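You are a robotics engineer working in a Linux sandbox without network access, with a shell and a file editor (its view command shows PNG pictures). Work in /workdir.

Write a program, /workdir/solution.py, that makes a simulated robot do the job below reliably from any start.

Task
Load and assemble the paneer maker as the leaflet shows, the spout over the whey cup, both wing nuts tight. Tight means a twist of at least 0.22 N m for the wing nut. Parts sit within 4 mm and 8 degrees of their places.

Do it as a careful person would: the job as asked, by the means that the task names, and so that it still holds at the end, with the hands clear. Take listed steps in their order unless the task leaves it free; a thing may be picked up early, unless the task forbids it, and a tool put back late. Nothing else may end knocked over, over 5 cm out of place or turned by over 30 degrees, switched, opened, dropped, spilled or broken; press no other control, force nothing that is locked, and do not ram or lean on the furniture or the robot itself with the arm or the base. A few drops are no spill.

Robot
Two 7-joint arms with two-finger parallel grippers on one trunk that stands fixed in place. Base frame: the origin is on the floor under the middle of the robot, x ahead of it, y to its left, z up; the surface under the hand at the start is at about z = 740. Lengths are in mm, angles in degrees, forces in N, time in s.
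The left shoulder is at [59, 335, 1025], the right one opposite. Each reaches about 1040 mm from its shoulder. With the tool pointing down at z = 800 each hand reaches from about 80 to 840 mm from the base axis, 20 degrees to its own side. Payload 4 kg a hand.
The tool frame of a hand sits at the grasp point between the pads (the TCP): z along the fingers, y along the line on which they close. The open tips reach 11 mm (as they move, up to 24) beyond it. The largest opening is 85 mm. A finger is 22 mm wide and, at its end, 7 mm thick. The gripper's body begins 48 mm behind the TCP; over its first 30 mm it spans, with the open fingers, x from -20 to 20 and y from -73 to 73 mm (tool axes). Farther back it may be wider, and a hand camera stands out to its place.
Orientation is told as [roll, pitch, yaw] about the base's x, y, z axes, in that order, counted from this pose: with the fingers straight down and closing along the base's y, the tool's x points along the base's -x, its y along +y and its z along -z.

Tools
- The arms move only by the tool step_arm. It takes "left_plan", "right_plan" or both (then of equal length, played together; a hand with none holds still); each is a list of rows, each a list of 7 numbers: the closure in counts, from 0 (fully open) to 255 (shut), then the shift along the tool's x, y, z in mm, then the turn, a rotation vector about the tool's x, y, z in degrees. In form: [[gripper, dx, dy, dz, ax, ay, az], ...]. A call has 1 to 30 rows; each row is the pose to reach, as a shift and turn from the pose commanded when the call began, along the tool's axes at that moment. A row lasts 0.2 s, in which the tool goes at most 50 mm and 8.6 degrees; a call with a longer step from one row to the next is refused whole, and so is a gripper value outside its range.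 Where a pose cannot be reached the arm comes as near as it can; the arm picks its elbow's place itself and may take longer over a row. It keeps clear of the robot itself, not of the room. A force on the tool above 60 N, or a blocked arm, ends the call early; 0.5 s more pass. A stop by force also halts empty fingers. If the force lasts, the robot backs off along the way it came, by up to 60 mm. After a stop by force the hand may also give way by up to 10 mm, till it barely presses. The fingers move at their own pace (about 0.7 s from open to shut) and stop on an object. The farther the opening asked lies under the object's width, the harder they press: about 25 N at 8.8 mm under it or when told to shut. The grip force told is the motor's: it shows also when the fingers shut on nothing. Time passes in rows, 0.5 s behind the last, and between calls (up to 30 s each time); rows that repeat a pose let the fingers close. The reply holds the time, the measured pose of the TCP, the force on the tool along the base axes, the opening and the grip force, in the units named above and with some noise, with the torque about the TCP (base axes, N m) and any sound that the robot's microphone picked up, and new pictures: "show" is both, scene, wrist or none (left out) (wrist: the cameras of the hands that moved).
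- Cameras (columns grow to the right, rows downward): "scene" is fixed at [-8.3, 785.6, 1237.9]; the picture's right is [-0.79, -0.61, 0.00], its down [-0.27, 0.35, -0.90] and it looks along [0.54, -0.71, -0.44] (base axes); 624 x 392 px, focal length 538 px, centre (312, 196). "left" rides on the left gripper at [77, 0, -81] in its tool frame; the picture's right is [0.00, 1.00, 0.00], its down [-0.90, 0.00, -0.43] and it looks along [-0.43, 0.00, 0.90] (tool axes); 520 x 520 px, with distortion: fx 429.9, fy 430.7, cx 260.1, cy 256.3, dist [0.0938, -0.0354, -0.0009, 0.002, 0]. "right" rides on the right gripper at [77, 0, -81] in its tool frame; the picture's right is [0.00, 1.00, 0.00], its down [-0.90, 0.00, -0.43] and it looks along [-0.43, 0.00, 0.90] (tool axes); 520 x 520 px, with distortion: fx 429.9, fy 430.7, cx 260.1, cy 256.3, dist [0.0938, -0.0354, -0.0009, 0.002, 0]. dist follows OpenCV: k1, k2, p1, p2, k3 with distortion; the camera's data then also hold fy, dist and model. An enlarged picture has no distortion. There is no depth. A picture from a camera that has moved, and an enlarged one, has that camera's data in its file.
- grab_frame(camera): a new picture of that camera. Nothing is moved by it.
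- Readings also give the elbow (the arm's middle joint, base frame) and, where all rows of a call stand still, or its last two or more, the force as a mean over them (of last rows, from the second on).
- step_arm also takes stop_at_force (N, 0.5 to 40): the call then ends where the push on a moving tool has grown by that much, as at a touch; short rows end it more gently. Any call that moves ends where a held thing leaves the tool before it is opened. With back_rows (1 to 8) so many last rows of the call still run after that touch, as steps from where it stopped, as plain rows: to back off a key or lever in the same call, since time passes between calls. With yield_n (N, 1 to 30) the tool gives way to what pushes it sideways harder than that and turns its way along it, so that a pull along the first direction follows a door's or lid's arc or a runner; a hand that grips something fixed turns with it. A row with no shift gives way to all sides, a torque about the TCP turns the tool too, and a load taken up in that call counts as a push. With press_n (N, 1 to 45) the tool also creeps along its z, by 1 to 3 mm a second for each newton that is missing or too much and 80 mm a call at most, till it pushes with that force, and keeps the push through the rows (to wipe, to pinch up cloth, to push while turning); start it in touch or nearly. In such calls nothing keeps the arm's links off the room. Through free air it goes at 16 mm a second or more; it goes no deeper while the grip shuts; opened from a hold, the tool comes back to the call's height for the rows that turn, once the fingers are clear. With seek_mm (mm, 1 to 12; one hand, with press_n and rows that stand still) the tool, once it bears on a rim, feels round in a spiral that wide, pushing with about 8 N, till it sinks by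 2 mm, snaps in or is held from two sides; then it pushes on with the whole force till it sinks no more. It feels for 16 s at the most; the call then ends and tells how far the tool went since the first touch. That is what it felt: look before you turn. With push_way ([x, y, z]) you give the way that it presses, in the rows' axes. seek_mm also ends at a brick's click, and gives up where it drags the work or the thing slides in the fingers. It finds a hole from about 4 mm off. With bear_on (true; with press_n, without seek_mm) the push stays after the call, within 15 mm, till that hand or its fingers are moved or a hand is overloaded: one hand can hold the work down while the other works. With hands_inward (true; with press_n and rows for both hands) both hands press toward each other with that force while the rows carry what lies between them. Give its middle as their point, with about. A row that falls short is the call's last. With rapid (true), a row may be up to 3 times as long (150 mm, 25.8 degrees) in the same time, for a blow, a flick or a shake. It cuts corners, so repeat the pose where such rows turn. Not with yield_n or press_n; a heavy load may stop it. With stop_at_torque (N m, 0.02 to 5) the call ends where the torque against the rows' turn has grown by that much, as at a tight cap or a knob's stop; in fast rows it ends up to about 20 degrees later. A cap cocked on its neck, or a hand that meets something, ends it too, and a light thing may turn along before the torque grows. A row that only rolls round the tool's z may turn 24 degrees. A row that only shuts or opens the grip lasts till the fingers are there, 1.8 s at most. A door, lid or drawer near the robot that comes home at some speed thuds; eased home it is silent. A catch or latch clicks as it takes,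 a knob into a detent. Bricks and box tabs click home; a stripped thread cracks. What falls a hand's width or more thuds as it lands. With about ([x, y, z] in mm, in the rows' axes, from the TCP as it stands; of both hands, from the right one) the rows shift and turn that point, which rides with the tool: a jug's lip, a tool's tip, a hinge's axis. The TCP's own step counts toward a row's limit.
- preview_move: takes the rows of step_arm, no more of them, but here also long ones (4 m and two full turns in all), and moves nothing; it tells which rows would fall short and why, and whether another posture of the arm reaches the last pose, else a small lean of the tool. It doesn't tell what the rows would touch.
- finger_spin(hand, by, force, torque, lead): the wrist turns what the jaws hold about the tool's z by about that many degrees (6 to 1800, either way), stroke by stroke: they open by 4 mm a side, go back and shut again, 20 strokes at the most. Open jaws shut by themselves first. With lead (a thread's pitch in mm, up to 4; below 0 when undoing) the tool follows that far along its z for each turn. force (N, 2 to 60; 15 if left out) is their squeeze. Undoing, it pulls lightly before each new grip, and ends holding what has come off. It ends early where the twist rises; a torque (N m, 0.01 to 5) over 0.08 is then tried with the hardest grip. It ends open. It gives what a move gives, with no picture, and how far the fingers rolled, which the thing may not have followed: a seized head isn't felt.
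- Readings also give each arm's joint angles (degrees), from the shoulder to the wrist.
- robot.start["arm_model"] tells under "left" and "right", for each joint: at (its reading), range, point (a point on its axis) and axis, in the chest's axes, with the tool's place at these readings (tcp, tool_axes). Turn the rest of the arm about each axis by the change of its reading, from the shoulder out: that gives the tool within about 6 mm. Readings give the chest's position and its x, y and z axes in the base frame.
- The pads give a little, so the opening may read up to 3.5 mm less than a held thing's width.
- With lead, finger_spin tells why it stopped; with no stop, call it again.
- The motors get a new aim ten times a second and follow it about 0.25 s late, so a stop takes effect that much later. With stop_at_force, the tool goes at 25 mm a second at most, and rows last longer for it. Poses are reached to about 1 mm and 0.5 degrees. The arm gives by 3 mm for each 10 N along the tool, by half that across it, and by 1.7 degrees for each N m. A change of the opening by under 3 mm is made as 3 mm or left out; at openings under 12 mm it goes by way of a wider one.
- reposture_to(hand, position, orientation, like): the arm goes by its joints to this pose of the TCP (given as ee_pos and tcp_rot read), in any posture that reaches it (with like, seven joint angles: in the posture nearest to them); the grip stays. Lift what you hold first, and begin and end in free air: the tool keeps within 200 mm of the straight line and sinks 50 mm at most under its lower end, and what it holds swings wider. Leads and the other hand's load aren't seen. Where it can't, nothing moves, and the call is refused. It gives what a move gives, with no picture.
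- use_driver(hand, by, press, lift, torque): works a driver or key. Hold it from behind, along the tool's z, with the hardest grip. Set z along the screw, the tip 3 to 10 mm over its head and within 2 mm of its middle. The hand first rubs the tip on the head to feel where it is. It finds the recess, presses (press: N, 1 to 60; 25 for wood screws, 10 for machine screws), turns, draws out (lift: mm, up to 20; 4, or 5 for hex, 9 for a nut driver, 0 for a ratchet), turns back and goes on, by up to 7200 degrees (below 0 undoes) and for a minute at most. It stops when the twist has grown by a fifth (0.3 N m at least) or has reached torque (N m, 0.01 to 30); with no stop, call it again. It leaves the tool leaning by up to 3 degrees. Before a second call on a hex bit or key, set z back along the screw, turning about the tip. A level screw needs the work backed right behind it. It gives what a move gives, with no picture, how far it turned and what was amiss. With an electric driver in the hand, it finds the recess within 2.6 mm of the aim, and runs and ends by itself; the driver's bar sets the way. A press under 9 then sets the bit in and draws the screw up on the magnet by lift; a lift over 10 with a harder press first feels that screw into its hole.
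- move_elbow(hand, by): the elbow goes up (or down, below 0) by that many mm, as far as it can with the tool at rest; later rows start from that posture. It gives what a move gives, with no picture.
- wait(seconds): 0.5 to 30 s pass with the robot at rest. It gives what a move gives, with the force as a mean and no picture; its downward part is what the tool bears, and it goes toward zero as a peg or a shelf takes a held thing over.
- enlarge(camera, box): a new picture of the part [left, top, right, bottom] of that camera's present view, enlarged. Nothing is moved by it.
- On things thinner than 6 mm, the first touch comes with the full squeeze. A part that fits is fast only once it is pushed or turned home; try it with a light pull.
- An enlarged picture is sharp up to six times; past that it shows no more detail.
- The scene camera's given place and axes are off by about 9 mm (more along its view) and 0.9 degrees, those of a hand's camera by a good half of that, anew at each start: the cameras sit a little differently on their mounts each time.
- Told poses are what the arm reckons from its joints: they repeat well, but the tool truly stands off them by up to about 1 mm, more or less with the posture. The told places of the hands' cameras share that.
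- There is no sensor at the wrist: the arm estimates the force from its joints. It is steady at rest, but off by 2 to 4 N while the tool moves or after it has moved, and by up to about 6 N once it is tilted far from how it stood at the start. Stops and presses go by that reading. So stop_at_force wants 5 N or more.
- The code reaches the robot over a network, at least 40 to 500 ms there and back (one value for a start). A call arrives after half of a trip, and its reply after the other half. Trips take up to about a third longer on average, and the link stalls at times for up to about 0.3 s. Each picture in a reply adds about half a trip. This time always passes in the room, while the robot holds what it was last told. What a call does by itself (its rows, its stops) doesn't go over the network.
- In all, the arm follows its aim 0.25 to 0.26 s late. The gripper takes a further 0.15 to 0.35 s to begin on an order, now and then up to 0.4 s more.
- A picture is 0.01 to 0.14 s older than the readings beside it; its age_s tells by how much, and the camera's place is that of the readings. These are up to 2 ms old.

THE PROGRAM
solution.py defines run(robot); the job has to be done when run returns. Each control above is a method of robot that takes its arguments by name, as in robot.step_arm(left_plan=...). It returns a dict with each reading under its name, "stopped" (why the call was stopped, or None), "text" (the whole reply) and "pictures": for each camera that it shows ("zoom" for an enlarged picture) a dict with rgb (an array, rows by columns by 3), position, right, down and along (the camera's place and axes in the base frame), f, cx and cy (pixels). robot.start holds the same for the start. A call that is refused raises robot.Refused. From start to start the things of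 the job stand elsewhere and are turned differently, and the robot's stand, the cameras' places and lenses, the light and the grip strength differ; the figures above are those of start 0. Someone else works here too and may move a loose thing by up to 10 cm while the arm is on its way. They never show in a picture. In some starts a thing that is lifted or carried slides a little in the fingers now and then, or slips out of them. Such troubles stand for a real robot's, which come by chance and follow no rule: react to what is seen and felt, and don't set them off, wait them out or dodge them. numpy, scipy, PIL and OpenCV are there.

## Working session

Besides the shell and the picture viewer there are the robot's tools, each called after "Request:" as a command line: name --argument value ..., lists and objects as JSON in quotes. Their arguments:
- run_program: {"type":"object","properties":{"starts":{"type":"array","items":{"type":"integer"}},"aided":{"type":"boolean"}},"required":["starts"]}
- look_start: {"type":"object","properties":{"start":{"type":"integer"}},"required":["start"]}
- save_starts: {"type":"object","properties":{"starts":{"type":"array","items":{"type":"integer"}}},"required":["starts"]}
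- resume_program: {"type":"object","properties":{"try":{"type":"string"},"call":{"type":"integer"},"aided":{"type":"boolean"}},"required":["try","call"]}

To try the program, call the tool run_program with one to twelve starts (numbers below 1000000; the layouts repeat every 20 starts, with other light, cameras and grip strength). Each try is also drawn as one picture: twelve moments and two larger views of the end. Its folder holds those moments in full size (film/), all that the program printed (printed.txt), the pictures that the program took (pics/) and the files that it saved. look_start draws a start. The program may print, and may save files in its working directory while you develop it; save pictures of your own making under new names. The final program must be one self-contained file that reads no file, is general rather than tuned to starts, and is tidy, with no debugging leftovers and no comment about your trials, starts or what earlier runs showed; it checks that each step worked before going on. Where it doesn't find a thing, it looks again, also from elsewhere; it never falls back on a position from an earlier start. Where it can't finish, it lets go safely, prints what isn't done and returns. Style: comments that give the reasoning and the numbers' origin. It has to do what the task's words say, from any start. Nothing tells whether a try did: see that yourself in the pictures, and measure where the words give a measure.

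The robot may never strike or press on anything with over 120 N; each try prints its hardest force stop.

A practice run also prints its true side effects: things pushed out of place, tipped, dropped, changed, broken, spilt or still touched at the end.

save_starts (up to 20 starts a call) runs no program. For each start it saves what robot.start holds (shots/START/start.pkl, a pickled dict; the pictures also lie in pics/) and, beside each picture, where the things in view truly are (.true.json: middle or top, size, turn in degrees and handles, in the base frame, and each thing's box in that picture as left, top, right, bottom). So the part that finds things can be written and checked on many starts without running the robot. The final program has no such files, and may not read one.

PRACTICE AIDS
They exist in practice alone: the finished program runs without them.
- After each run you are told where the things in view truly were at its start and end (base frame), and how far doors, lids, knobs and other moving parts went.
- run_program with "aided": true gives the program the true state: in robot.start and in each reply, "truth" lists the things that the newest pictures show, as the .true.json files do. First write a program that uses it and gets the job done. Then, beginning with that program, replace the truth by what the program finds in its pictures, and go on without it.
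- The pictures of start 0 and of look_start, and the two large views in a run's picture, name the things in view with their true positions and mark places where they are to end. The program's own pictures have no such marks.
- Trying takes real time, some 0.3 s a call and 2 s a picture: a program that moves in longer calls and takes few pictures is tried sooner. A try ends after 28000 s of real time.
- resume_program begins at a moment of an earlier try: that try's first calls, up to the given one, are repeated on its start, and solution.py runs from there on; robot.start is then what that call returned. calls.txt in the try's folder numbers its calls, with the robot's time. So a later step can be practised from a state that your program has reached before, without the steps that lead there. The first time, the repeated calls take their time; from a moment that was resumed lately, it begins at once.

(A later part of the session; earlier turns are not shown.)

```bash
cd /workdir && cat src/00_head.py src/07_parts.py src/40_bench.py
```

```text
"""Load and assemble the paneer maker in the leaflet's order, and tighten its wing nuts.

Each thing is modelled as a few tubes and prisms, and is found by fitting the model's edges to pictures from the
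hands' cameras. These are first calibrated on the leaflet's print. Then, part by part, one arm looks at the part
from two sides, takes it, measures it and its place in one picture, lowers it by feel, and looks whether it sits.
A part that has been moved, has slipped or sits badly is sought and taken again. Last, the jaws turn each wing nut
as a fork would, till the twist tells that it is tight.
"""
import collections
import contextlib
import copy
import functools
import itertools

import cv2
import numpy as np
from scipy.optimize import least_squares
from scipy.spatial.transform import Rotation

# ---------------------------------------------------------------- poses
# Poses are 4 x 4 matrices; lengths are in mm and angles in degrees.

EX, EY, EZ = np.eye(3)


class Setback(Exception):
    """A step did not work out; the caller looks again and has another go."""


class Lost(Setback):
    """A part has gone from where it was last known to be."""

    def __init__(self, why, part):
        super().__init__(why)
        self.part = part


def trace(what, values):
    pass


def unit(v):
    v = np.asarray(v, float)
    return v / np.maximum(np.linalg.norm(v, axis=-1, keepdims=True), 1e-9)


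def length(v):
    return float(np.linalg.norm(v))


def angle_between(a, b):
    return float(np.degrees(np.arccos(np.clip(unit(a) @ unit(b), -1, 1))))


def shift(*xyz):
    pose = np.eye(4)
    pose[:3, 3] = np.ravel(xyz)
    return pose


def turn(vector):
    """The pose that turns by a rotation vector."""
    pose = np.eye(4)
    pose[:3, :3] = cv2.Rodrigues(np.radians(np.asarray(vector, float)))[0]
    return pose


def shift_and_turn(six):
    return shift(six[:3]) @ turn(six[3:])


def turn_vector(pose):
    return Rotation.from_matrix(pose[..., :3, :3]).as_rotvec(degrees=True)


def inverse(pose):
    return np.linalg.inv(pose)


def carry(pose, points):
    """Points of a pose's own frame, told in the outer frame."""
    return np.asarray(points, float) @ pose[:3, :3].T + pose[:3, 3]


def swing(a, b):
    """The shortest rotation vector that takes direction a to direction b."""
    return unit(np.cross(a, b)) * angle_between(a, b)


def turned_about(point, vector):
    return shift(point) @ turn(vector) @ shift(-np.asarray(point, float))


def heading(v):
    return float(np.degrees(np.arctan2(v[1], v[0])))


def level(degrees):
    """The level unit vectors with these headings."""
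    a = np.radians(degrees)
    return np.stack([np.cos(a), np.sin(a), np.zeros_like(a)], -1)


def tilt_of(pose):
    return angle_between(pose[:3, 2], EZ)


FINGERS_DOWN = np.diag([-1.0, 1.0, -1.0, 1.0])



# ---------------------------------------------------------------- the paneer maker
# Sizes as measured on the parts. Each has its origin in the middle of its underside, z up.

TABLE, BOARD_THICKNESS = 740.0, 10.0
SLAB_TOP, PEDESTAL_TOP, SHOULDER_TOP, POST_TOP = 20.0, 50.0, 138.0, 212.0
PEDESTAL_AT, RING_AT = np.array([0.0, 25.0]), np.array([0.0, -58.0])
POSTS_AT = np.array([[80.0, 25.0], [-80.0, 25.0]])
PINS_AT = 49.8 * level([45, 135, 225, 315])[:, :2]      # round the dish
DISH_FLOOR, THREAD = 3.5, 27.0      # the floor's thickness, and the length of a post's thread
HUB_RADIUS = 7.7
WING = np.array([(7.3, 3), (14, 3.8), (19.8, 11.5), (19.3, 17.6), (17.2, 19.7), (12.6, 19.4), (7.3, 11)])


def leaning(*rings):
    """Orientations of a round part: for each (tilt, count), so many directions of that tilt."""
    return [turn(tilt * way) for tilt, count in rings for way in level(np.arange(count) * 360 / count)]


def headed(headings, firsts=(np.eye(4),)):
    return [turn(a * EZ) @ first for first in firsts for a in headings]


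ALL_ROUND = np.array(headed(np.arange(0, 360, 7.5)))
EITHER_WAY = np.array(headed((0, 180)))
ONE_WAY = np.array(headed((0,)))


class Kind(Shape):
    """A kind of thing. rests: the orientations in which it is laid out, flat or propped on a board's edge.
    spills: those that it can have after a fall. twins: the turns after which it looks the same."""

    def __init__(self, name, count, colour, solids, rests, spills=(), twins=ALL_ROUND, either_end_up=False):
        super().__init__(*solids, outline_only=colour == "red")
        self.name, self.count, self.colour, self.rests, self.spills = name, count, colour, rests, list(spills)
        self.twins, self.either_end_up = twins, either_end_up


BASE = Kind("base", 1, "wood",
            [box((-105, 105), (-95, 95), (0, SLAB_TOP)),
             Tube(53.8, SLAB_TOP, PEDESTAL_TOP, bevel=0.6, at=PEDESTAL_AT),
             Tube(25.5, SLAB_TOP, SLAB_TOP + 6, bore=22.6, at=RING_AT),
             *[Tube(2.6, PEDESTAL_TOP, PEDESTAL_TOP + 8.5, at=PEDESTAL_AT + at) for at in PINS_AT],
             *[Tube(7, SLAB_TOP, SHOULDER_TOP, at=at) for at in POSTS_AT],
             *[Tube(4, SHOULDER_TOP, POST_TOP, bevel=1, at=at) for at in POSTS_AT]],
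            headed(range(0, 360, 5)))
CURD_BOARD = Kind("curd board", 1, "green", [box((-140, 140), (-125, 125), (0, BOARD_THICKNESS))],
                  headed(range(-24, 25, 3)))
SPRING_BOARD = Kind("spring board", 1, "wood",
                    [*CURD_BOARD.solids, *[Tube(3.3, BOARD_THICKNESS, 22, at=(-100, y)) for y in (30, 85)]],
                    CURD_BOARD.rests)
CUP = Kind("whey cup", 1, "steel", [Tube(20.5, 0.5, 24.5, bore=18.9), Tube(20, 0, 2)],
           leaning((0, 1), (18, 8)), leaning((40, 12), (90, 24), (180, 1)))
DISH = Kind("drip dish", 1, "steel",
            [Tube(46, 0, 15.5, bore=43.4), Tube(43.4, 0, DISH_FLOOR), box((-8, 8), (-68, -45), (0, DISH_FLOOR)),
             box((-9.8, -8), (-68, -45), (0, 11)), box((8, 9.8), (-68, -45), (0, 11))],
            headed(range(0, 360, 12), leaning((0, 1), (12, 4))), headed(range(0, 360, 12), leaning((24, 6))), ONE_WAY)
DISC = Kind("drain disc", 2, "blue", [Tube(26.8, 0, 8)],
            leaning((0, 1), (18, 8)), leaning((40, 12), (65, 16)), either_end_up=True)
CAKE = Kind("cake of curd", 2, "white", [Tube(25.7, 0, 15.5)],
            DISC.rests, leaning((40, 12), (65, 16), (90, 13)), either_end_up=True)
HOOP = Kind("cheese hoop", 1, "white", [Tube(31, 0, 62, bore=27.9, bore_bevel=0.9)],
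            leaning((0, 1), (10, 6), (20, 12)), leaning((75, 24), (90, 25)), either_end_up=True)
FOLLOWER = Kind("follower", 1, "yellow", [Tube(26.8, 0, 8, bevel=0.6), Tube(13, 8, 26), Tube(24.8, 26, 36, bevel=0.6)],
                HOOP.rests, leaning((40, 12), (90, 24), (180, 1)))
BAR = Kind("press bar", 1, "wood",
           [box((-100, 100), (-16, 16), (0, 14)), *[Tube(4.95, 0, 14, at=(x, 0)) for x, _ in POSTS_AT]],
           headed(range(0, 180, 4)), headed(range(0, 360, 4), [turn(8 * EY), turn(20 * EY), turn(90 * EX)]),
           EITHER_WAY, either_end_up=True)
SEAT = Kind("spring seat", 2, "black", [Tube(13, 0, 8, bore=4.6, bore_bevel=0.8)],
            leaning((0, 1), (25, 8), (42, 12), (60, 16)), leaning((90, 9)), either_end_up=True)
SPRING = Kind("press spring", 2, "red", [Tube(8.3, 0, 30, bevel=1.3)],
              leaning((0, 1), (25, 6), (65, 12), (90, 15)), either_end_up=True)
WASHER = Kind("thick washer", 2, "brass", [Tube(11.5, 0, 5, bore=4.6, bore_bevel=0.5)],
              SEAT.rests, SEAT.spills, either_end_up=True)
NUT = Kind("wing nut", 2, "steel",
           [Tube(HUB_RADIUS, 0, 11.5, bore=4.2, bore_bevel=0.8),
            *[Prism(WING, -1.8, 1.8, side @ turn(90 * EX)) for side in EITHER_WAY]],
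           headed(range(0, 180, 12)) + headed(range(0, 360, 12), [turn(90 * EX)]),
           headed(range(0, 180, 15), leaning((25, 6), (180, 1)))
           + headed(range(0, 360, 15), [tilt @ turn(90 * EX) for tilt in leaning((25, 6))] + [turn(45 * EX)]),
           EITHER_WAY)
LAID_OUT = {CURD_BOARD: [DISH, HOOP, FOLLOWER, DISC, CAKE], SPRING_BOARD: [BAR, CUP, SPRING, SEAT, WASHER, NUT]}
PARTS = LAID_OUT[CURD_BOARD] + LAID_OUT[SPRING_BOARD]

RING = Shape(Tube(25.5, 0, 6, bore=22.6))
PINS = Shape(*[Tube(2.6, 0, 8.5, at=at) for at in PINS_AT])
SPOUT = Shape(*DISH.solids[2:])
POST_TIP = Shape(Tube(4, -THREAD, 0, bevel=1))
LEAFLET = Shape(box((-222, 222), (0, 312), (-3, 0)))
WALL = Shape(box((-1500, 1500), (-500, 0), (0, 2500)))
TABLE_TOP = Thing(Shape(box((0, 1500), (-1500, 1500), (-50, 0))), shift(0, 0, TABLE))


# ---------------------------------------------------------------- what goes where

class Place:
    """Where something is to sit: its pose on the base, or on the table if it is only put aside.
    entry: how far above that pose it comes free. guides: the places of the things that it is centred on.
    spins: the turns about z that do not matter."""

    def __init__(self, kind, at, height, entry=0, guides=(), spins=ALL_ROUND, frame=None):
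        self.kind, self.pose, self.entry = kind, shift(*at, height), entry
        self.guides, self.spins, self.on_base = guides, spins, frame is None
        if not self.on_base:
            self.pose = frame @ self.pose

    @property
    def on_post(self):
        return any(guide.kind is POST_TIP for guide in self.guides)


# Features of the base that are sharper to see than its rounded wood.
AT_RING = Place(RING, RING_AT, SLAB_TOP)
AT_PINS = Place(PINS, PEDESTAL_AT, PEDESTAL_TOP)
AT_TIPS = [Place(POST_TIP, at, POST_TOP) for at in POSTS_AT]


def leaflet_steps():
    """The places in the leaflet's order. The heights add up from the parts' thicknesses."""
    def on_posts(kind, height):
        return [Place(kind, at, height, POST_TOP - height, [tip]) for at, tip in zip(POSTS_AT, AT_TIPS)]

    cup = Place(CUP, RING_AT, SLAB_TOP + 2.5, 4, [AT_RING])
    dish = Place(DISH, PEDESTAL_AT, PEDESTAL_TOP, 8.5, [AT_PINS], ONE_WAY)      # unturned, the spout is over the cup
    first = Place(DISC, PEDESTAL_AT, 53.5, 12, [dish, AT_PINS])
    second = Place(DISC, PEDESTAL_AT, 77.5, 2, [first])
    hoop = Place(HOOP, PEDESTAL_AT, 53.5, 48, [first, second])      # it clears the discs by just 0.9 mm
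    return [cup, dish, first, Place(CAKE, PEDESTAL_AT, 61.5, 4, [first]),
            second, Place(CAKE, PEDESTAL_AT, 85.5, 2, [first, second]),
            hoop, Place(FOLLOWER, PEDESTAL_AT, 101.5, 14, [hoop]),
            Place(BAR, PEDESTAL_AT, SHOULDER_TOP, POST_TOP - SHOULDER_TOP, AT_TIPS, EITHER_WAY),
            *on_posts(SEAT, 152), *on_posts(SPRING, 160), *on_posts(WASHER, 190),
            *on_posts(NUT, POST_TOP - 9)]      # a nut slides 9 mm onto its post before the thread begins


PLACES = leaflet_steps()


class Bench:
    """What stands on the table, as last seen."""

    def __init__(self):
        self.leaflet = self.base = None
        self.boards = []
        # A wall stands at the table's right end. Till its place is known, the arm keeps near its shoulder's line.
        self.wall = Thing(WALL, shift(0, -SHOULDER[1] - 180, 0))
        self.marks = {}       # the base's features, by their places
        self.fitted = {}      # the part at each place that is done
        self.loose = []       # the other parts
        self.lost = []        # parts that have gone missing, each where it was last
        self.doubts = []      # sightings that a close look did not bear out
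        self.searched = []    # spots that have been searched since a hand last went for a part

    @property
    def firm(self):
        return [thing for thing in (TABLE_TOP, *self.boards, self.leaflet, self.base, *self.fitted.values()) if thing]

    def things(self, but=None):
        return [thing for thing in (*self.firm, *self.loose) if thing is not but]

    def blockers(self, but=None):
        """The things that can hide others."""
        return [thing for thing in self.things(but) if thing not in (TABLE_TOP, *self.boards)]

    def place_wall(self):
        """The table ends 205 mm beyond the spring board; 20 mm of that are kept as a margin."""
        self.wall.pose = self.boards[1].pose @ shift(0, -SPRING_BOARD.half_size[1] - 185, -TABLE)

    def from_edge(self, points):
        """How far points are from the table's front edge, which is 55 mm before the spring board."""
        return carry(inverse(self.boards[1].pose), points)[..., 0] + SPRING_BOARD.half_size[0] + 55

    def on_table(self, points):
        return self.from_edge(points) > 0

    def floors(self):
        """The heights at which a part can lie, each with a test for points 8 mm over it: the table with its
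        boards, the base's slab and pedestal, and the top of what is stacked there."""
        def on_base(points):
            return np.min([thing.distance(points) for thing in (self.base, *stack)], 0) < 14

        stack = [part for place, part in self.fitted.items() if length(place.pose[:2, 3] - PEDESTAL_AT) < 1]
        heights = [TABLE + SLAB_TOP, TABLE + PEDESTAL_TOP + 2] + [part.skin[:, 2].max() for part in stack[-1:]]
        return [(TABLE + 6, self.on_table)] + [(height, on_base) for height in heights]

    def at(self, place):
        """The feature or part at a place: as measured, or else where it should be."""
        return (self.marks | self.fitted).get(place) or Thing(place.kind, self.goal(place))

    def guides(self, place):
        return [self.at(guide) for guide in place.guides]

    def goal(self, place):
        if not place.on_base:
            return place.pose
        goal = self.base.pose @ place.pose
        # Errors would add up along the stack, so the pins have a say for each of its layers.
        guides = self.guides(place) + ([self.at(AT_PINS)] if place.kind in (DISC, CAKE) else [])
        if guides:
            goal[:2, 3] = np.mean([guide.pose[:2, 3] for guide in guides], 0)
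        return goal

    def move_base(self, base):
        for thing in (*self.marks.values(), *self.fitted.values()):
            thing.pose = base.pose @ inverse(self.base.pose) @ thing.pose
        self.base = base

    def sits(self, place, part):
        """The task allows 4 mm and 8 degrees. Some of that is left for the error of measuring, and more
        for what the hoop has to go over."""
        off = inverse(self.goal(place)) @ part.pose
        turned = tilt_of(off) if place.spins is ALL_ROUND else np.linalg.norm(turn_vector(off @ place.spins), axis=1).min()
        aside = length(off[:2, 3]) * (1.5 if part.shape in (DISC, CAKE) else 1)
        return part.score > SEEN and max(aside, length(off[:3, 3])) < 3.2 and turned < 6.5

    def count_as_fitted(self, place, part):
        """A fitted part lies flat on what is under it, so only its place in plan view is taken from pictures."""
        pose = shift(*part.pose[:2, 3], self.goal(place)[2, 3]) @ turn(heading(part.pose[:, 0]) * EZ)
        pose = shift((part.middle - carry(pose, part.shape.middle)) * [1, 1, 0]) @ pose
        self.fitted[place] = Thing(part.shape, pose, part.score)

    def already_fitted(self, seen):
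        return any(part.shape is seen.shape and length(part.middle - seen.middle) < 6 for part in self.fitted.values())

    def open_stack(self):
        """The places of the discs and cakes that are stacked, as long as no hoop holds them together."""
        return [place for place in self.fitted if place.kind in (DISC, CAKE) and self.wanted(HOOP)]

    def top_of_heap(self, part):
        """The topmost loose part that lies on this one, or else the part itself."""
        for other in self.loose:
            off = other.middle - part.middle
            if off[2] > 6 and length(off[:2]) < part.shape.half_size[:2].min():
                return self.top_of_heap(other)
        return part

    def wanted(self, kind):
        """How many parts of a kind are not yet fitted."""
        return kind.count - sum(part.shape is kind for part in self.fitted.values())

    def take_stock(self, found):
        """Keep the likeliest of the known and the newly found loose parts, one to a spot."""
        def girth(part):
            return part.shape.half_size[:2].min()

        def same_spot(one, other):
            if BAR in (one.shape, other.shape) or other in self.fitted.values():
                return one.gap([other]) < -3 or one.shape is other.shape and length(one.middle - other.middle) < 6
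            return length((one.middle - other.middle)[:2]) < 0.7 * (girth(one) + girth(other))

        for part in found:
            part.score *= 0.6 ** sum(doubt.shape is part.shape and same_spot(doubt, part) for doubt in self.doubts)
        candidates, self.loose = sorted(found + self.loose, key=lambda part: -part.score), []
        for part in candidates:
            if (part.score > GLIMPSED and sum(other.shape is part.shape for other in self.loose) < self.wanted(part.shape)
                    and not any(same_spot(part, other) for other in (*self.loose, *self.fitted.values()))
                    and abs(part.gap(self.firm)) < 9):      # it has to lie on something
                self.loose.append(part)

    def roomy_first(self, part, poses, spins, near):
        """Places at those poses that leave room round a part: the roomy ones first, and of those the nearest,
        unless a part could easily fall off the table there."""
        spots = [Place(part.shape, (0, 0), 0, 2, spins=spins, frame=pose) for pose in poses]
        room = {spot: Thing(part.shape, spot.pose).gap(self.blockers(part)) for spot in spots}
        return sorted((spot for spot in spots if room[spot] > 8),
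                      key=lambda spot: (length(spot.pose[:3, 3] - near) + 300 * ramp(room[spot], FAR, 8)
                                        + 150 * ramp(self.from_edge(spot.pose[:3, 3]), 190, 60)))

    def free_spots(self, part, near, lying=None):
        """Places on the boards for a part: upright, or else lying at a given pose over the board, with its spins."""
        kind = part.shape
        x, y = CURD_BOARD.half_size[:2] - 5 - (kind.half_size[1::-1] if kind is BAR else kind.radius)
        rest, spins = lying or (turn(90 * EZ), kind.twins if kind is BAR else ALL_ROUND)
        poses = [board.pose @ shift(*at, BOARD_THICKNESS) @ rest
                 for board in self.boards for at in itertools.product(spaced(-x, x, 30), spaced(-y, y, 30))]
        return self.roomy_first(part, poses, spins, near)

    def edge_spots(self, nut, near):
        """Places where a lying nut has a wing's end out over a board's edge. With the hub 14 mm from the edge,
        it rolls by 22 degrees till that wing rests on it."""
        x, y = CURD_BOARD.half_size[:2]
        poses = [board.pose @ turn(side * EZ) @ shift(along, edge - 14, BOARD_THICKNESS + HUB_RADIUS)
                 @ turn(68 * EX) @ end @ turn(90 * EY) @ shift(-NUT.middle)
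                 for board in self.boards for side, edge in ((0, y), (90, x), (180, y), (270, x))
                 for along in range(-90, 91, 45) for end in EITHER_WAY]
        return self.roomy_first(nut, poses, EITHER_WAY, near)
```

```bash
cd /workdir && cat src/70_job.py
```

```text
# ---------------------------------------------------------------- the job

ATTEMPTS, SEARCHES = 20, 3      # for one part; a search goes over the whole table
RESTACKINGS = 3
EASY = 14      # plans that cost more than this hold the part badly, or pass close by other things
SPOT = Shape(Tube(100, 0, 1))      # a patch of the table to look at


class Job:
    """The leaflet's steps, done by one arm at a time."""

    def __init__(self, robot):
        self.bench = Bench()
        self.workers = [Worker(robot, side, self.bench) for side in ("left", "right")]
        self.worker = self.workers[0]
        self.base_seen_by = None
        self.tight_nuts = self.restackings = 0
        self.drags = self.searches = 0      # that the present part has taken

    def engage(self, worker):
        if worker is not self.worker:
            self.worker.park()
            self.worker = worker
        return worker

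    def nearest_worker(self, point):
        return min(self.workers, key=lambda worker: length((point - worker.shoulder)[:2]) - 80 * (worker is self.worker))

    # -------- finding things

    def set_up(self):
        for worker in self.workers:
            worker.move(shift(0, 0, 1120 - worker.pose[2, 3]) @ worker.pose, 40)
            worker.reposture(worker.parking)
        points, views = [], []
        for worker in self.workers:
            points.append(calibrate(worker))
            views += self.overview(worker, 0)
        self.bench.leaflet = leaflet_from(np.vstack(points))
        self.bench.base = self.find_fixture(BASE, views)
        self.bench.boards = [self.find_fixture(kind, views) for kind in LAID_OUT]
        self.bench.place_wall()
        for board in self.bench.boards:
            self.survey(board.middle, LAID_OUT[board.shape], spilt=False)

    def overview(self, worker, aside):
        """Pictures of an arm's half of the table, from above all that stands there."""
        poses = [aimed_at(np.array([x + aside, worker.sign * (y - aside), TABLE]), (0, worker.sign * slant, -1), 450, 180)
                 for y, slant in ((120, 0), (380, 0.12)) for x in (640, 420)]
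        views = [worker.look() for pose in poses if worker.reposture(pose)]
        worker.reposture(worker.parking)
        return views

    def find_fixture(self, kind, views):
        """The base or a board in the overview, or else in new ones from other places."""
        def plausible(places):
            """A board lies beside the base, some 300 mm off. A table's corner with the floor beyond looks much like one."""
            return kind is BASE or np.abs(np.linalg.norm((places - self.bench.base.middle)[..., :2], axis=-1) - 310) < 130

        def under_eye(places, view):
            away = np.array([np.linalg.norm(places - other.eye, axis=1) for other in views])
            return (away[views.index(view)] < away.min(0) + 12) & plausible(places)

        for aside in (50, -50, 90, None):
            found = [thing for thing in sightings(kind, kind.rests, TABLE, views, self.bench.blockers(), under_eye)
                     if plausible(thing.middle)]
            trace("fixture", locals())
            if found and found[0].score > SEEN:
                return found[0]
            if aside:
                views = [view for worker in self.workers for view in self.overview(worker, aside)]
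        raise Setback(f"the {kind.name} is nowhere to be seen")

    def survey(self, middle, kinds, spilt):
        """Look for parts round a point of the table; if they may have been spilt, in any pose."""
        bench, worker = self.bench, self.engage(self.nearest_worker(middle))
        views = []
        for _ in worker.tour(Thing(SPOT, shift(*middle[:2], TABLE + BOARD_THICKNESS)), 440):
            views += [worker.look()] + (worker.look_in_quarters() if min(kind.radius for kind in kinds) < 25 else [])
        for index, board in enumerate(bench.boards):
            if length((board.middle - middle)[:2]) < 100:
                seen = checked(board, views, bench.blockers(), 6)
                bench.boards[index] = seen if seen.score > SEEN else board
        others = [bench.leaflet, bench.base, *bench.fitted.values()]
        found = []
        for kind, (height, bears) in itertools.product(kinds, bench.floors()[:None if spilt else 1]):
            found += sightings(kind, kind.rests + kind.spills * spilt, height, views, others,
                               lambda places, view: (np.abs(places - middle)[:, :2].max(1) < 210) & bears(places))
        bench.take_stock(found)
        trace("survey", locals())

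    def find(self, kind):
        """A loose part of this kind, first one that lies in the way on the base. A missing one is looked for
        where it was last; if none at all is known, the search widens."""
        def known(least):
            return [part for part in bench.loose if part.shape is kind and part.score > least]

        bench = self.bench
        last = [(part.middle, bench.wanted(kind)) for part in bench.lost if part.shape is kind][-1:]
        own, other = (board.middle for board in sorted(bench.boards, key=lambda board: kind not in LAID_OUT[board.shape]))
        wider = [own, bench.base.middle, other, own + 150 * unit(own - other), other + 150 * unit(other - own),
                 own + 150 * EX, other + 150 * EX]
        for spot, enough in last + [(spot, 1) for spot in wider]:
            if len(known(SEEN)) < enough and all(length((spot - done)[:2]) > 70 for done in bench.searched):
                bench.searched.append(spot)
                self.survey(spot, [kind], spilt=True)
        if not known(GLIMPSED):
            bench.searched = []
            self.searches += 1
            raise Setback(f"no {kind.name} is to be seen")
        return max(known(GLIMPSED), key=lambda part: part.score + (part.gap([bench.base, *bench.fitted.values()]) < 2))

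    def examine(self, part):
        """Look closely at a loose part from two sides, and put it on record as seen."""
        bench, worker = self.bench, self.worker
        views = [worker.look([part], 18) for _ in worker.tour(part)]
        seen = right_way_up(recognise(part, views, bench.blockers(part)))
        trace("examine", locals())
        bench.loose.remove(part)
        sure = SEEN * (1.5 if part.shape is NUT else 1)      # other steel things can pass for half a nut
        if seen.score < sure or seen.gap(bench.firm) < -9 or seen.gap(bench.things()) > 5 or bench.already_fitted(seen):
            bench.doubts.append(part)
            raise Lost(f"the {part.shape.name} is not where it seemed to be", part)
        bench.loose.append(seen)
        return seen

    def measure_base(self, views=(), close=()):
        """Measure the base with the arm at work. It stands loose, so it may have shifted, a little or far."""
        bench, worker = self.bench, self.worker
        seen = checked(bench.base, views, bench.blockers(bench.base), 6)
        for distance in (300, 440):
            if seen.score > SEEN:
                break
            views = [worker.look() for _ in worker.tour(bench.base, distance)]
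            seen = checked(bench.base, views, bench.blockers(bench.base), 10)
            if seen.score <= SEEN:
                anywhere = sightings(BASE, BASE.rests, TABLE, views, [bench.leaflet], lambda places, view: True)
                seen = best_of([seen, *anywhere])
        trace("base", locals())
        if seen.score <= SEEN:
            raise Setback("the base is nowhere to be seen")
        bench.move_base(seen)
        bench.move_base(checked(seen, views, bench.blockers(seen), 2.5))
        for place in (AT_RING, AT_PINS):
            mark = bench.marks.setdefault(place, Thing(place.kind, bench.goal(place)))
            others = bench.blockers(bench.base)
            for pair in filter(None, (close, views)):
                if all(view.shows(mark.skin, others).mean() > 0.6 for view in pair):
                    seen = fit(mark, pair, others, 2, (1, 1, 1, 0.01, 0.01, 0.01))
                    bench.marks[place] = seen if seen.score > SEEN else mark
                    trace("mark", locals())
                    break
        self.base_seen_by = worker

    # -------- fitting a part

    def plans(self, part, place, workers):
        """What to do with a part, the best first, and None where a way fails: take it to its place, else to a
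        spot where it can be taken better, else get hold of it anyhow, else slide it free, which may tip it."""
        def cheapest(planner, *details, some=workers):
            plans = filter(None, [planner(worker, *details) for worker in some])
            return min(plans, key=lambda plan: plan.cost + 1.5 * (plan.worker is not self.worker), default=None)

        def by_way_of(spots, grip):
            for spot in spots if hold(grip) else ():
                aside = cheapest(plan_transfer, part, grip, spot)
                laid = aside and Thing(kind, aside.release @ inverse(aside.style))
                onward = aside and cheapest(plan_transfer, laid, GRIPS[kind], place, some=self.workers)
                if onward and onward.cost < EASY:
                    return aside
            return None

        bench, kind = self.bench, part.shape
        hold = functools.cache(lambda grip: cheapest(plan_transfer, part, grip, None))
        yield cheapest(plan_transfer, part, GRIPS[kind], place)
        if not place:
            return
        near = (bench.goal(place)[:3, 3] + part.middle + self.nearest_worker(part.middle).parking[:3, 3]) / 3
        yield by_way_of(bench.free_spots(part, near)[:24:4], GRIPS[kind])
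        if kind is NUT:
            yield by_way_of(bench.edge_spots(part, near)[:24], SIDE_GRIPS[NUT][0])
        yield from map(hold, (*SIDE_GRIPS.get(kind, ()), GRIPS[kind]))
        way = way_out(bench, part, place)
        if way is not None and self.drags < 4:
            yield cheapest(plan_drag, part, way)

    def fetch(self, place):
        """Take up a part for this place, or what lies on it. Returns where it is to go next, if anywhere in particular."""
        needed = self.find(place.kind)
        part = self.bench.top_of_heap(needed)
        place = place if part is needed else None
        worker, workers = self.nearest_worker(part.middle), self.workers
        while True:
            # The arms' frames differ by a millimetre or two, so each goes by its own pictures.
            if self.engage(worker) is not self.base_seen_by:
                self.measure_base()
            part = self.examine(part)
            if place and self.bench.sits(place, part):
                self.bench.loose.remove(part)
                return self.bench.count_as_fitted(place, part)
            plan = next(filter(None, self.plans(part, place, workers)), None)
            if not plan:
                part.score /= 2      # its twin gets its turn first, which may make room
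                raise Setback(f"there is no way to take the {part.shape.name}")
            trace("plan", locals())
            if plan.worker is worker:
                break
            worker, workers = plan.worker, [plan.worker]
        self.bench.searched = []
        if plan.grip:
            worker.pick(part, plan)
        else:
            self.drags += 1
            worker.drag(part, plan)
        return plan.place

    def sight_goal(self, place, release):
        """With the held part over its place, measure both from where the hand stands, so that the errors of
        arm and camera cancel. Returns the goal, or None if the base is no longer there."""
        bench, worker = self.bench, self.worker
        guides, views = bench.guides(place), []
        for pose in worker.hover(place, release):
            worker.travel(pose)
            views.append(worker.look(worker.load(worker.pose) + guides, 8))
        view = views[-1]
        worker.measure_hold(view)
        if not guides:
            return place.pose
        spread = (1, 1, 1 if place.on_post else 0.3, 0.01, 0.01, 0.01)
        seen = [fit(guide, views, bench.blockers(bench.base), 2.5, spread) for guide in guides]
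        moved = np.average([new.middle - old.middle for new, old in zip(seen, guides)], 0,
                           [(new.score + 1e-3) ** 2 * view.scale_at(new.middle) ** 4 for new in seen])
        trace("goal", locals())
        return shift(moved) @ bench.goal(place) if best_of(seen).score > GLIMPSED and length(moved) < 3 else None

    def put(self, place):
        """Set the held part down at a place. Returns it as it was left."""
        worker = self.worker
        for again in range(3):
            release = plan_release(worker, worker.held, worker.grip, inverse(worker.held.pose), place)[1]
            if release is None:
                break
            goal = self.sight_goal(place, release)
            if goal is None and again:      # the guides are hidden, but the base has just been measured
                goal = self.bench.goal(place)
            if goal is not None:
                release = worker.lined_up(place, goal)
                if (worker.leeway(release)[0] < -4
                        or crowding(worker, release, worker.held, worker.grip.width, 0.0) == np.inf):
                    continue
                part, = worker.load(release)
                try:
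                    seated = worker.lower(release, place)
                except Lost:
                    seated = True      # from right over its place it has most likely fallen in; a look will tell
                if seated:
                    worker.let_go(place.entry + LOOK_HEIGHT + 10)
                    self.bench.loose.append(part)
                    return part
            self.measure_base()
        raise Setback(f"the {place.kind.name} does not go into its place")

    def put_aside(self):
        """Lay the held part on a free spot, from as low as can be: upright if the hand can, else so that it is
        easy to take again, else as it hangs."""
        bench, worker = self.bench, self.worker
        part, = worker.load(worker.pose)
        near = (worker.pose + worker.parking)[:3, 3] / 2
        manners = (90, ONE_WAY), (180, EITHER_WAY if part.shape is BAR else ALL_ROUND[::4])
        for lying in [None] + [(shift(0, 0, fall) @ as_it_lies(part, tilt), spins)
                               for tilt, spins in manners for fall in (0, 4, 10, 20, 40)]:
            for spot in bench.free_spots(part, near, lying)[:60:2]:
                if plan_release(worker, worker.held, worker.grip, inverse(worker.held.pose), spot)[1] is not None:
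                    return self.put(spot)
        raise Setback("there is no free spot on the boards")

    def inspect(self, place, part):
        """See that a part sits at its place, and count it as fitted if so."""
        bench, worker = self.bench, self.worker
        for _ in range(3):
            wide, close = zip(*[(worker.look(), worker.look([part, *bench.guides(place)], 10)) for _ in worker.tour(part)])
            self.measure_base(wide, close)
            seen = right_way_up(recognise(part, close, bench.blockers(part)))
            trace("inspect", locals())
            if bench.sits(place, seen):
                bench.loose.remove(part)
                bench.count_as_fitted(place, seen)
                return
        raise Setback(f"the {part.shape.name} does not sit right")

    def stack_upset(self):
        """Look at the open stack from aside. A layer that has been pushed off counts as loose again, with those on it."""
        bench, worker = self.bench, self.worker
        places = bench.open_stack()
        if not places or self.restackings == RESTACKINGS:
            return False
        layers = [bench.fitted[place] for place in places]
        wide, close = zip(*[(worker.look(), worker.look(layers, 25)) for _ in worker.tour(layers[0])])
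        self.measure_base(wide, close)
        seen = layers_seen(layers, close, [thing for thing in bench.blockers() if thing not in layers])
        trace("stack", locals())
        for index, (old, new) in enumerate(zip(layers, seen)):
            # Two looks at a layer that has not moved differ by less than 2.5 mm.
            if new.score > SEEN and length((new.middle - old.middle)[:2]) > 2.5 and not bench.sits(places[index], new):
                print(f"Stacking again: the {old.shape.name} has been pushed aside.")
                self.restackings += 1
                bench.loose += seen[index:]
                for place in places[index:]:
                    del bench.fitted[place]
                return True
        return False

    def fit_part(self, place):
        """Get a part into this place, unless an earlier step turns out to be undone."""
        self.drags = self.searches = 0
        for again in range(ATTEMPTS):
            try:
                if self.worker.held:
                    self.put_aside()
                if (again or place.kind is HOOP) and self.stack_upset():
                    return
                target = self.fetch(place)
                part = target and self.put(target)
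                if target is place:
                    self.inspect(place, part)
            except Setback as why:
                print(f"Trying again: {why}.")
                if isinstance(why, Lost):
                    self.bench.lost.append(why.part)
            if place in self.bench.fitted:
                return
            if self.searches == SEARCHES:
                break
        raise Setback(f"the {place.kind.name} could not be fitted")

    def tighten(self, place):
        bench = self.bench
        for _ in range(3):
            try:
                worker = self.engage(min(self.workers, key=lambda one: length(bench.fitted[place].middle - one.shoulder)))
                self.measure_base()
                nut = bench.fitted[place]
                nut = recognise(nut, [worker.look([nut], 10) for _ in worker.tour(nut)], bench.blockers(nut))
                bench.fitted[place] = screw_down(worker, nut)
                self.tight_nuts += 1
                return
            except Setback as why:
                print(f"Trying again: {why}.")
        raise Setback("a wing nut could not be tightened")

    def do(self):
        self.set_up()
        while len(self.bench.fitted) < len(PLACES):
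            place = PLACES[len(self.bench.fitted)]
            trace("step", locals())
            self.fit_part(place)
        trace("step", dict(self=self, place=None))
        for place in PLACES[-2:]:
            self.tighten(place)

    def undone(self):
        return ([f"fitting a {place.kind.name}" for place in PLACES if place not in self.bench.fitted]
                + ["tightening a wing nut"] * (NUT.count - self.tight_nuts))

    def clear_hands(self):
        """Lay down what is still held, and draw the hand back."""
        for lay_down in (self.put_aside, self.worker.put_down_here):
            if self.worker.held:
                with contextlib.suppress(Setback):
                    lay_down()
        try:
            self.worker.park()
        except Setback as why:
            print(f"The hand is not drawn back, as {why}.")


def run(robot):
    job = Job(robot)
    try:
        job.do()
        print("The paneer maker is loaded and assembled, and both wing nuts are tight.")
    except Setback as why:
        print(f"Stopped, as {why}. Not done: {', '.join(job.undone())}.")
    job.clear_hands()
```

```bash
cd /workdir && cat src/60_worker.py src/65_nuts.py
```

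```text
# ---------------------------------------------------------------- an arm at work

TOUCH = 7.0               # N; the force reading wanders by up to 4 N while the arm moves
TRAVEL_HEIGHT = 890.0     # the TCP crosses the table no lower, so that a held hoop clears a standing one
SCATTER = 170.0           # so far a part may bounce or roll if it falls from the posts' height


@functools.cache
def sight_lines(distance):
    """Directions to look in, and for each the tool poses that look at the origin that way."""
    directions = [-pose[:3, 2] for pose in leaning((0, 1), (20, 8), (36, 12), (52, 12))]
    return np.array(directions), np.array([[aimed_at(np.zeros(3), direction, distance, roll)
                                            for roll in range(0, 360, 30)] for direction in directions])


def level_axes(tool):
    """The level directions along the pads, toward the camera, and across them."""
    return level(heading(tool[:3, 1]) + np.array([90, 0]))


def descent(seat, height, place):
    """The poses from a height down to a seat. Under its thread a post leaves a bore only 0.6 mm of play,
    which is about as much as the arm strays, so there the way winds slowly round."""
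    poses = [shift(0, 0, height) @ seat] * 2
    while height > 0:
        narrow = place.on_post and abs(place.entry - THREAD - height) < 4
        height = max(0, height - (0.35 if narrow else 1.8))
        poses.append(shift(height * EZ + 0.6 * narrow * level(60.0 * len(poses))) @ seat)
    return poses


class Worker(Arm):
    """An arm that minds what stands on the table, and moves parts."""

    def __init__(self, robot, side, bench):
        super().__init__(robot, side, bench.wall)
        self.bench = bench
        self.held = None      # the part in the jaws, with its pose in the tool frame
        self.grip = None      # how it is held
        self.missed = []      # the grasps that have failed since the last good one
        self.chance = np.random.default_rng(0)

    # -------- getting about

    @property
    def parking(self):
        """High before the shoulder or farther out, so that the other arm has the base to itself."""
        out = max([SHOULDER[1], *(self.sign * board.middle[1] + 100 for board in self.bench.boards)])
        return shift(310, self.sign * out, 1100) @ turn(180 * EZ) @ FINGERS_DOWN

    def load(self, pose):
        """What the hand holds at this pose, as a list."""
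        return [Thing(self.held.shape, pose @ self.held.pose, self.held.score)] if self.held else []

    def look(self, things=(), margin=0.0):
        view = super().look(things, margin)
        view.screens += self.load(view.tool)
        return view

    def room(self, pose):
        opening, things = round(self.opening), self.bench.things()
        return min(thing.gap(things) for thing in (Thing(fingers(opening), pose), Thing(hand_body(opening), pose),
                                                   self.forearm(pose), *self.load(pose)))

    def easy_pose(self, near, height):
        """An upright pose in the middle of the joints' ranges, toward a point but never outward."""
        out = self.sign * min(self.sign * heading(near - self.shoulder), 0)
        return shift(*(self.shoulder + 420 * level(out))[:2], height) @ turn((out + 180) * EZ) @ FINGERS_DOWN

    def raised(self, pose, height, slant=0.0):
        """The pose lifted to a height, at a slant away from the base, then drawn to the middle of the joints'
        ranges as far as it needs."""
        away = level(heading(carry(pose, -100 * EZ) - self.bench.base.middle))
        pose = shift(max(0, height - pose[2, 3]) * (EZ + slant * away)) @ pose
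        poses = [pose] + between(pose, self.easy_pose(carry(pose, -WRIST_TO_TCP * EZ), pose[2, 3]), 10, 4)
        return poses[np.argmax(self.leeway(poses) > -1)]

    def route(self, end):
        """Poses that lead up, across and down to the end, at the least height that is clear; else None."""
        start, step = self.aim, 30 if self.held else 40
        tight = min(self.room(start), self.room(end), 5) - 1.5      # going up or down, no worse than at the ends
        lowest = min(start[2, 3], end[2, 3])
        if length((end - start)[:2, 3]) > 60:
            lowest = max(lowest, TRAVEL_HEIGHT)
        heights = np.arange(lowest, max(lowest, 1140) + 1, 35)
        detours = [], [self.easy_pose(end[:3, 3], 1100)]
        for margin, slant, detour, height in itertools.product((12, 4), (0, 0.35), detours, heights):
            corners = [start, self.raised(start, height, slant), *detour, self.raised(end, height, slant), end]
            legs = [self.way(a, b, step) for a, b in itertools.pairwise(corners)]
            if None in legs:
                continue
            across = [corners[1]] + sum(legs[1:-1], [])
            if (all(self.room(pose) > margin for pose in across[::-4] + across)
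                    and all(self.room(pose) > tight for pose in legs[0] + legs[-1])):
                # The arm follows a row late, so each corner is given twice to keep it from being cut.
                return [pose for leg, a in zip(legs, corners) if not np.allclose(a, leg[-1]) for pose in leg + leg[-1:]]
        return None

    def untangle(self):
        """The arm picks its own posture and can work itself into a corner; high up, it takes the planned one."""
        self.move(self.raised(self.aim, CLEAR_HEIGHT + 50), 30)
        if self.room(self.pose) >= FAR:
            self.reposture(self.easy_pose(self.pose[:3, 3], CLEAR_HEIGHT + 50))

    def travel(self, end):
        for again in (False, True):
            if again or abs(self.joints[2]) > 75:
                self.untangle()
            poses = self.route(end)
            arrived = poses is not None and self.play(poses)
            self.check_hold()
            if arrived:
                return
            trace("stuck", dict(note=(poses is None, self.stopped, self.joints)))
        raise Setback("the arm cannot get there")

    def park(self):
        if length((self.pose - self.parking)[:3, 3]) > 20:
            self.travel(self.parking)

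    def tour(self, thing, distance=230):
        """Stop at two places from which the camera sees a thing, at least 33 degrees apart."""
        directions, poses = (np.concatenate(pair) for pair in zip(sight_lines(distance), sight_lines(distance + 90)))
        poses = shift(thing.middle) @ poses
        hidden = np.zeros(len(directions))
        points = thing.skin[::len(thing.shape.skin) // 60 + 1]
        for index, direction in enumerate(directions):
            hidden[index] = np.any([other.blocks(points, thing.middle - distance * direction)
                                    for other in self.bench.blockers(thing)], 0).mean()
        # A little chance makes a second look differ from the first.
        costs = 4 * hidden + 0.8 * (np.arange(len(hidden)) >= len(hidden) / 2) + 0.4 * self.chance.random(len(hidden))
        costs = (costs + 1 + directions[:, 2])[:, None] + self.strain(poses.reshape(-1, 4, 4)).reshape(len(poses), -1) / 2
        for _ in range(2):
            turning = np.linalg.norm(poses[..., :3, :3] - self.pose[:3, :3], axis=(2, 3)) / 2
            for index in zip(*np.unravel_index(np.argsort(costs + turning, None), costs.shape)):
                if costs[index] == np.inf:
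                    raise Setback("there is no place to look from")
                if self.room(poses[index]) > 18:
                    break
            self.travel(poses[index])
            if not self.held:
                self.set_opening(FULL_OPENING)      # out of the picture
            yield
            costs[directions @ directions[index[0]] > np.cos(np.radians(33))] = np.inf

    # -------- taking and putting

    @property
    def empty(self):
        """Free jaws read 0.3 N at most; those shut on nothing read a force, but no opening."""
        return self.squeeze < 0.45 or self.opening < 1.5

    def calm_squeeze(self):
        """The squeeze on curd, which takes a moment to yield; meanwhile the jaws may hunt to and fro."""
        for _ in range(8):
            before = self.opening
            self.read(self.robot.wait(seconds=0.5))
            if abs(self.opening - before) < 0.8 and self.squeeze < 5:
                break
        return self.squeeze

    def reluctance(self, grasp):
        """A cost for a grasp that is much like one that has failed."""
        return 4 * sum(length((grasp - old)[:3, 3]) < 12 and length(turn_vector(inverse(grasp) @ old)) < 15
                       for old in self.missed)

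    def check_hold(self):
        """A part that has left the jaws is noted as lying somewhere under them."""
        if self.held and self.empty:      # the squeeze also drops for a moment when a part only slides
            self.read(self.robot.wait(seconds=0.5) | {"stopped": self.stopped})
        if self.held and self.empty:
            part, = self.load(self.pose)
            self.held = None
            raise Lost(f"the {part.shape.name} is not in the fingers", part)

    def feel_to(self, poses):
        """Go slowly through the poses till something is in the way. Returns how much of the way is left."""
        self.play(poses, stop_at_force=TOUCH)
        self.check_hold()
        return length((poses[-1] - self.pose)[:3, 3]) if self.stopped else 0.0

    def way_inward(self):
        """Poses that bring a part taken near the table's edge over a free spot farther in, before it is lifted high.
        It passes just over the tallest kind of part that is still loose, wherever that may stand by now."""
        bench, start = self.bench, self.aim
        part, = self.load(start)
        if bench.from_edge(part.middle) > SCATTER - 30 or start[2, 3] > TRAVEL_HEIGHT:
            return []
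        tallest = max(2 * kind.half_size[2] for kind in PARTS if bench.wanted(kind))
        least = max(0, TABLE + BOARD_THICKNESS + tallest + 18 - part.skin[:, 2].min())
        spots = [spot.pose[:3, 3] for spot in bench.free_spots(part, part.middle)]
        spots = [spot for spot in spots if bench.from_edge(spot) > SCATTER]
        for rise, spot in itertools.product((least, least + 25), spots[:8]):
            lifted = shift(0, 0, rise) @ start
            across = [lifted] + between(lifted, shift((spot - part.middle) * [1, 1, 0]) @ lifted, 20)
            if self.leeway(across).min() > 0 and all(self.room(pose) > 12 for pose in across):
                return between(start, lifted, 20) + across
        return []

    def pick(self, part, plan):
        bench, grip = self.bench, plan.grip
        self.missed.append(plan.grasp)
        self.set_opening(max(grip.width + 2 * plan.sweep, 13))     # under 12 mm the jaws go by way of a wider opening
        self.travel(plan.grasp @ shift(0, 0, -BACK_OFF))
        view = self.look([part], 10)
        seen = fit(part, [view], bench.blockers(part), 2.5, (2, 2, 0.1, 1, 1, 2))
        trace("pregrasp", locals())
        if seen.score < 0.35 * part.score:
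            raise Setback(f"the {part.shape.name} is no longer where it was")
        grasp = shift((seen.middle - part.middle) / 2) @ plan.grasp      # both looks count alike
        close = grasp @ shift(0, 0, -6)
        left = self.feel_to(between(self.aim, close, 4) + between(close, grasp, 1.5))
        if left > 2.5:
            self.move(grasp @ shift(0, 0, -BACK_OFF), 10)
            raise Setback(f"the fingers met something {left:.0f} mm short of the {part.shape.name}")
        if left:
            self.move(shift(0, 0, 0.8) @ self.aim, 2)
        self.set_opening(grip.ask)
        if grip.soft and self.calm_squeeze() < 1.1:      # cakes differ; 3 mm is the jaws' least step
            self.set_opening(grip.ask - 3.1)
            self.calm_squeeze()
        trace("grip", locals())
        if self.empty or not (grip.soft or -6 < self.opening - grip.width < 3):
            width = self.opening
            self.set_opening(max(width, grip.width) + 10)
            self.move(grasp @ shift(0, 0, -BACK_OFF), 10)
            raise Setback(f"the jaws closed to {width:.0f} mm, which is not the {part.shape.name}")
        bench.loose.remove(part)
        self.grip, self.missed = grip, []
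        self.held = Thing(part.shape, inverse(self.pose) @ grasp @ inverse(plan.style), part.score)
        self.held.pose[1, 3] = inverse(plan.style)[1, 3]       # the jaws have centred it
        self.move(shift(0, 0, BACK_OFF) @ self.aim, 8)
        self.check_hold()
        self.play(self.way_inward())
        trace("inward", dict(note=(self.pose[:3, 3].round(), self.stopped, self.force)))
        self.check_hold()

    def drag(self, part, plan):
        """Slide a part along, with the shut fingertips pressed on its top."""
        way = (plan.release - plan.grasp)[:3, 3]
        self.missed.append(plan.grasp)
        self.set_opening(0)
        self.travel(shift(0, 0, 15) @ plan.grasp)
        self.feel_to(between(self.aim, plan.grasp, 2))
        end = shift(way + unit(way)) @ self.aim      # arm and fingers give by a millimetre
        self.play([self.aim] * 4 + between(self.aim, end, 1.5), press_n=TOUCH, push_way=(-self.aim[2, :3]).tolist())
        self.move(shift(0, 0, 25) @ self.aim, 6)
        self.aim = self.pose      # the press has changed the commanded height
        part.pose = shift(way) @ part.pose

    def measure_hold(self, view):
        """See how the part sits in the jaws. It can slide along the pads and swing between them."""
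        held, grip = self.held, self.grip
        squashed = np.diag([1, self.opening / grip.width if grip.soft else 1, 1, 1]) @ held.pose
        pinch = (tip_reach(self.opening) - 3) * EZ
        view = copy.copy(view)
        view.screens = view.screens[:1]      # the fingers alone

        def fitted(sunk, swung, reach, spread):
            pose = shift(0, 0, -sunk) @ view.tool @ turned_about(pinch, swung * EY) @ squashed
            return fit(Thing(held.shape, pose), [view], [], reach, spread, view.tool[:3, :3])

        # One picture tells little about the distance, so the depth in the jaws is kept unless the part has moved.
        seen = fitted(0, 0, 2, (0.6, 0.25, 0.08, 0.4, 1, 0.6))
        if seen.score < 0.7 * held.score or length(seen.middle - carry(view.tool @ squashed, held.shape.middle)) > 1:
            other = best_of(fitted(sunk, swung, 3.5, (3, 1, 3, 2, 8, 3)) for sunk in (0, 3, 6, 10) for swung in (0, 15, -15))
            if other.score > 1.15 * seen.score + 0.03:
                seen = other
        trace("hold", locals())
        if seen.score > GLIMPSED:
            held.pose = inverse(view.tool) @ seen.pose @ inverse(squashed) @ held.pose

    def hover(self, place, release):
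        """The poses over a place to look from; aside of it if the held part would hide the guides.
        A post is first looked at from as nearly above as can be, where its height does not matter."""
        above = shift(0, 0, place.entry + LOOK_HEIGHT) @ release
        tops = [guide.skin[guide.shape.skin[:, 2] > guide.shape.skin[:, 2].max() - 1] for guide in self.bench.guides(place)]
        poses = [shift(aside @ level_axes(release)) @ above
                 for aside in sorted(itertools.product(range(-80, 81, 10), repeat=2), key=length) if tops]

        def serves(pose):
            eye, screens = (pose @ MOUNT)[:3, 3], [*self.load(pose), Thing(fingers(round(self.opening)), pose)]
            hidden = min(np.any([~in_frame(pose, top), *(screen.blocks(top, eye) for screen in screens)], 0).mean()
                         for top in tops)
            return hidden < (0.1 if place.on_post else 0.6) and self.leeway(pose)[0] > -3 and self.room(pose) > 5

        def slant(pose):
            return min(angle_between((pose @ MOUNT)[:3, 3] - top.mean(0), EZ) for top in tops)

        choices = [sorted(poses, key=slant), poses] if place.on_post else [poses]
        return [next(filter(serves, some), above) for some in choices]

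    def lined_up(self, place, goal):
        """The tool pose, nearest to the present one, that has the held part at the goal."""
        now = self.pose @ self.held.pose
        if place.spins is ALL_ROUND:
            wanted = turn(swing(now[:3, 2], goal[:3, 2])) @ now
            wanted[:3, 3] = goal[:3, 3]
        else:
            wanted = max(goal @ place.spins, key=lambda pose: (pose * now)[:3, :3].sum())
        return wanted @ inverse(self.held.pose)

    def lower(self, release, place):
        """Lower the held part to its seat. Returns False, back at the height to look from, if it will not go."""
        entry = place.entry
        above = shift(0, 0, entry + 4) @ release
        arrived = self.play(between(self.aim, shift(0, 0, 8) @ above, 10, 3) + [above] * 2)
        self.check_hold()
        if not arrived:
            return False
        # A part that catches is tried a little aside, first along the pads, where its hold is least sure.
        for nudge in [(0, 0), (-1, 0), (1, 0), (0, 1), (0, -1), (-1, -1), (-1, 1), (1, 1), (1, -1), (2, 0), (-2, 0)]:
            seat = shift(0.8 * np.array(nudge) @ level_axes(release) + 0.3 * EZ) @ release
            left = self.feel_to(descent(seat, self.aim[2, 3] + 2.5 * any(nudge) - seat[2, 3], place))
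            trace("lower", locals())
            if left <= 2.5 or self.grip.soft:      # curd is never pushed twice
                return True
        self.move(shift(0, 0, entry + LOOK_HEIGHT) @ release, 6)
        self.check_hold()
        return False

    def let_go(self, rise):
        """Open the jaws and draw the hand up."""
        self.held = None
        self.set_opening(max(self.grip.width, self.opening, 10) + 2 * RELEASE)
        self.move(shift(0, 0, rise) @ self.aim, 8)

    def put_down_here(self):
        """Lower the held part till it bears on something, and let go."""
        self.feel_to(between(self.aim, shift(0, 0, TABLE - self.aim[2, 3]) @ self.aim, 4))
        self.let_go(BACK_OFF)


# ---------------------------------------------------------------- screwing down a wing nut
# A rigid grip would drag the light base about. So the jaws stay loosely round the hub, as a fork,
# and the pads' edges push the wings.

FORK, CLEAR_OF_WINGS = 22, 50     # openings; the hub is 15.4 mm wide and the wings span 39.6 mm
STROKE = 180 + 38                 # half a turn, and the play before the pads' edges meet the wings
BRISK = 12                        # degrees a row; any faster and the whole arm swings to help the wrist
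NUT_SEAT = 195.0                  # the top of the washer
# The task asks for 0.22 N m. The twist reads 0.1 N m off, anew after each move, so it has to read well over that
# twice. The wings also pry at the jaws, with about 25 N for each N m, and that has to agree.
TIGHT_TWIST, TIGHT_SQUEEZE = 0.4, 8.0


def fork_pose(worker, nut):
    """Where the strokes begin: as upright as the arm's reach allows, and with the last joint's range evenly shared."""
    leans = leaning((0, 1), *[(tilt, 12) for tilt in range(4, 25, 4)])
    poses = shift(nut.middle) @ np.array([lean @ spin for lean in leans for spin in ALL_ROUND])
    poses = poses @ FINGERS_DOWN @ shift(0, 0, -tip_reach(FORK))
    passes = [poses @ shift(0, 0, -20)] + [poses @ turn(angle * EZ) for angle in spaced(0, STROKE, 25)]
    pose = easiest(worker, poses, passes, lambda pose: (180 - tilt_of(pose)) / 2.5, np.inf)[1]
    if pose is None:
        raise Setback("the wing nut is out of reach")
    return pose


def follow_nut(worker, nut):
    """The nut as it sits now. It can only have turned and sunk, unless the base has been moved."""
    view = worker.look([nut], 14)
    for turns in (range(0, 180, 10), [0]):
        nut = best_of(fit(Thing(NUT, nut.pose @ turn(angle * EZ)), [view], [], 2, (0.5, 0.5, 2, 0.1, 0.1, 10))
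                      for angle in turns)
    trace("nut", locals())
    if nut.score < SEEN:
        raise Setback("the wing nut is not between the fingers")
    return nut


def rolled(start, pose):
    """How far the tool has rolled since the start, from -30 to 330 degrees."""
    return (heading((inverse(start) @ pose)[:, 0]) + 30) % 360 - 30


def turn_gently(worker, angle, idle):
    """Turn the fork, and stop if the nut comes tight. idle: what the twist reads without load.
    A stop comes late and a tight nut turns the base along, so after any resistance the steps are small."""
    start, wary, signs = worker.aim, 0, 0
    for _ in range(80):
        rest = angle - rolled(start, worker.aim)
        if rest < (-25 if wary else 2):
            break
        twist = (worker.roll(1.5, 1.5) if wary else worker.roll(min(rest, 28), 4, stop_at_torque=0.4)) - idle
        wary = 8 if worker.stopped or worker.squeeze > 1.7 else max(wary - 1, 0)
        signs += twist > TIGHT_TWIST and worker.squeeze > TIGHT_SQUEEZE
        if signs == 2:
            return True
    return False


def screw_down(worker, nut):
    """Turn a nut on its post till it is tight on the washer. Returns it as it then sits."""
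    home = fork_pose(worker, nut)
    worker.set_opening(CLEAR_OF_WINGS)
    worker.travel(home @ shift(0, 0, -20))
    home = shift(-nut.middle) @ home
    idle, tight, resisted = [], False, False
    for _ in range(24):      # it has 8 mm to go, at 1.25 mm a turn
        nut = follow_nut(worker, nut)
        gap = nut.pose[2, 3] - TABLE - NUT_SEAT
        if tight:
            break
        if worker.feel_to(between(worker.aim, shift(nut.middle) @ home, 4)) > 2.5:
            break
        start = (heading((inverse(worker.aim) @ nut.pose)[:, 0]) + 20) % 180 - 20
        idle.append(worker.roll(start, BRISK))
        worker.set_opening(FORK)
        if gap < 2.5 or resisted:
            tight = turn_gently(worker, STROKE - start, np.mean(idle))
        else:
            worker.roll(STROKE - start, BRISK, stop_at_torque=0.55)
            resisted = bool(worker.stopped)
        worker.set_opening(CLEAR_OF_WINGS)
        idle.append(worker.roll(-rolled(home, worker.aim), BRISK))
    worker.move(worker.aim @ shift(0, 0, -20), 8)
    if not tight or gap > 3.5:
        raise Setback("the wing nut has not come tight on its washer")
    return nut
```

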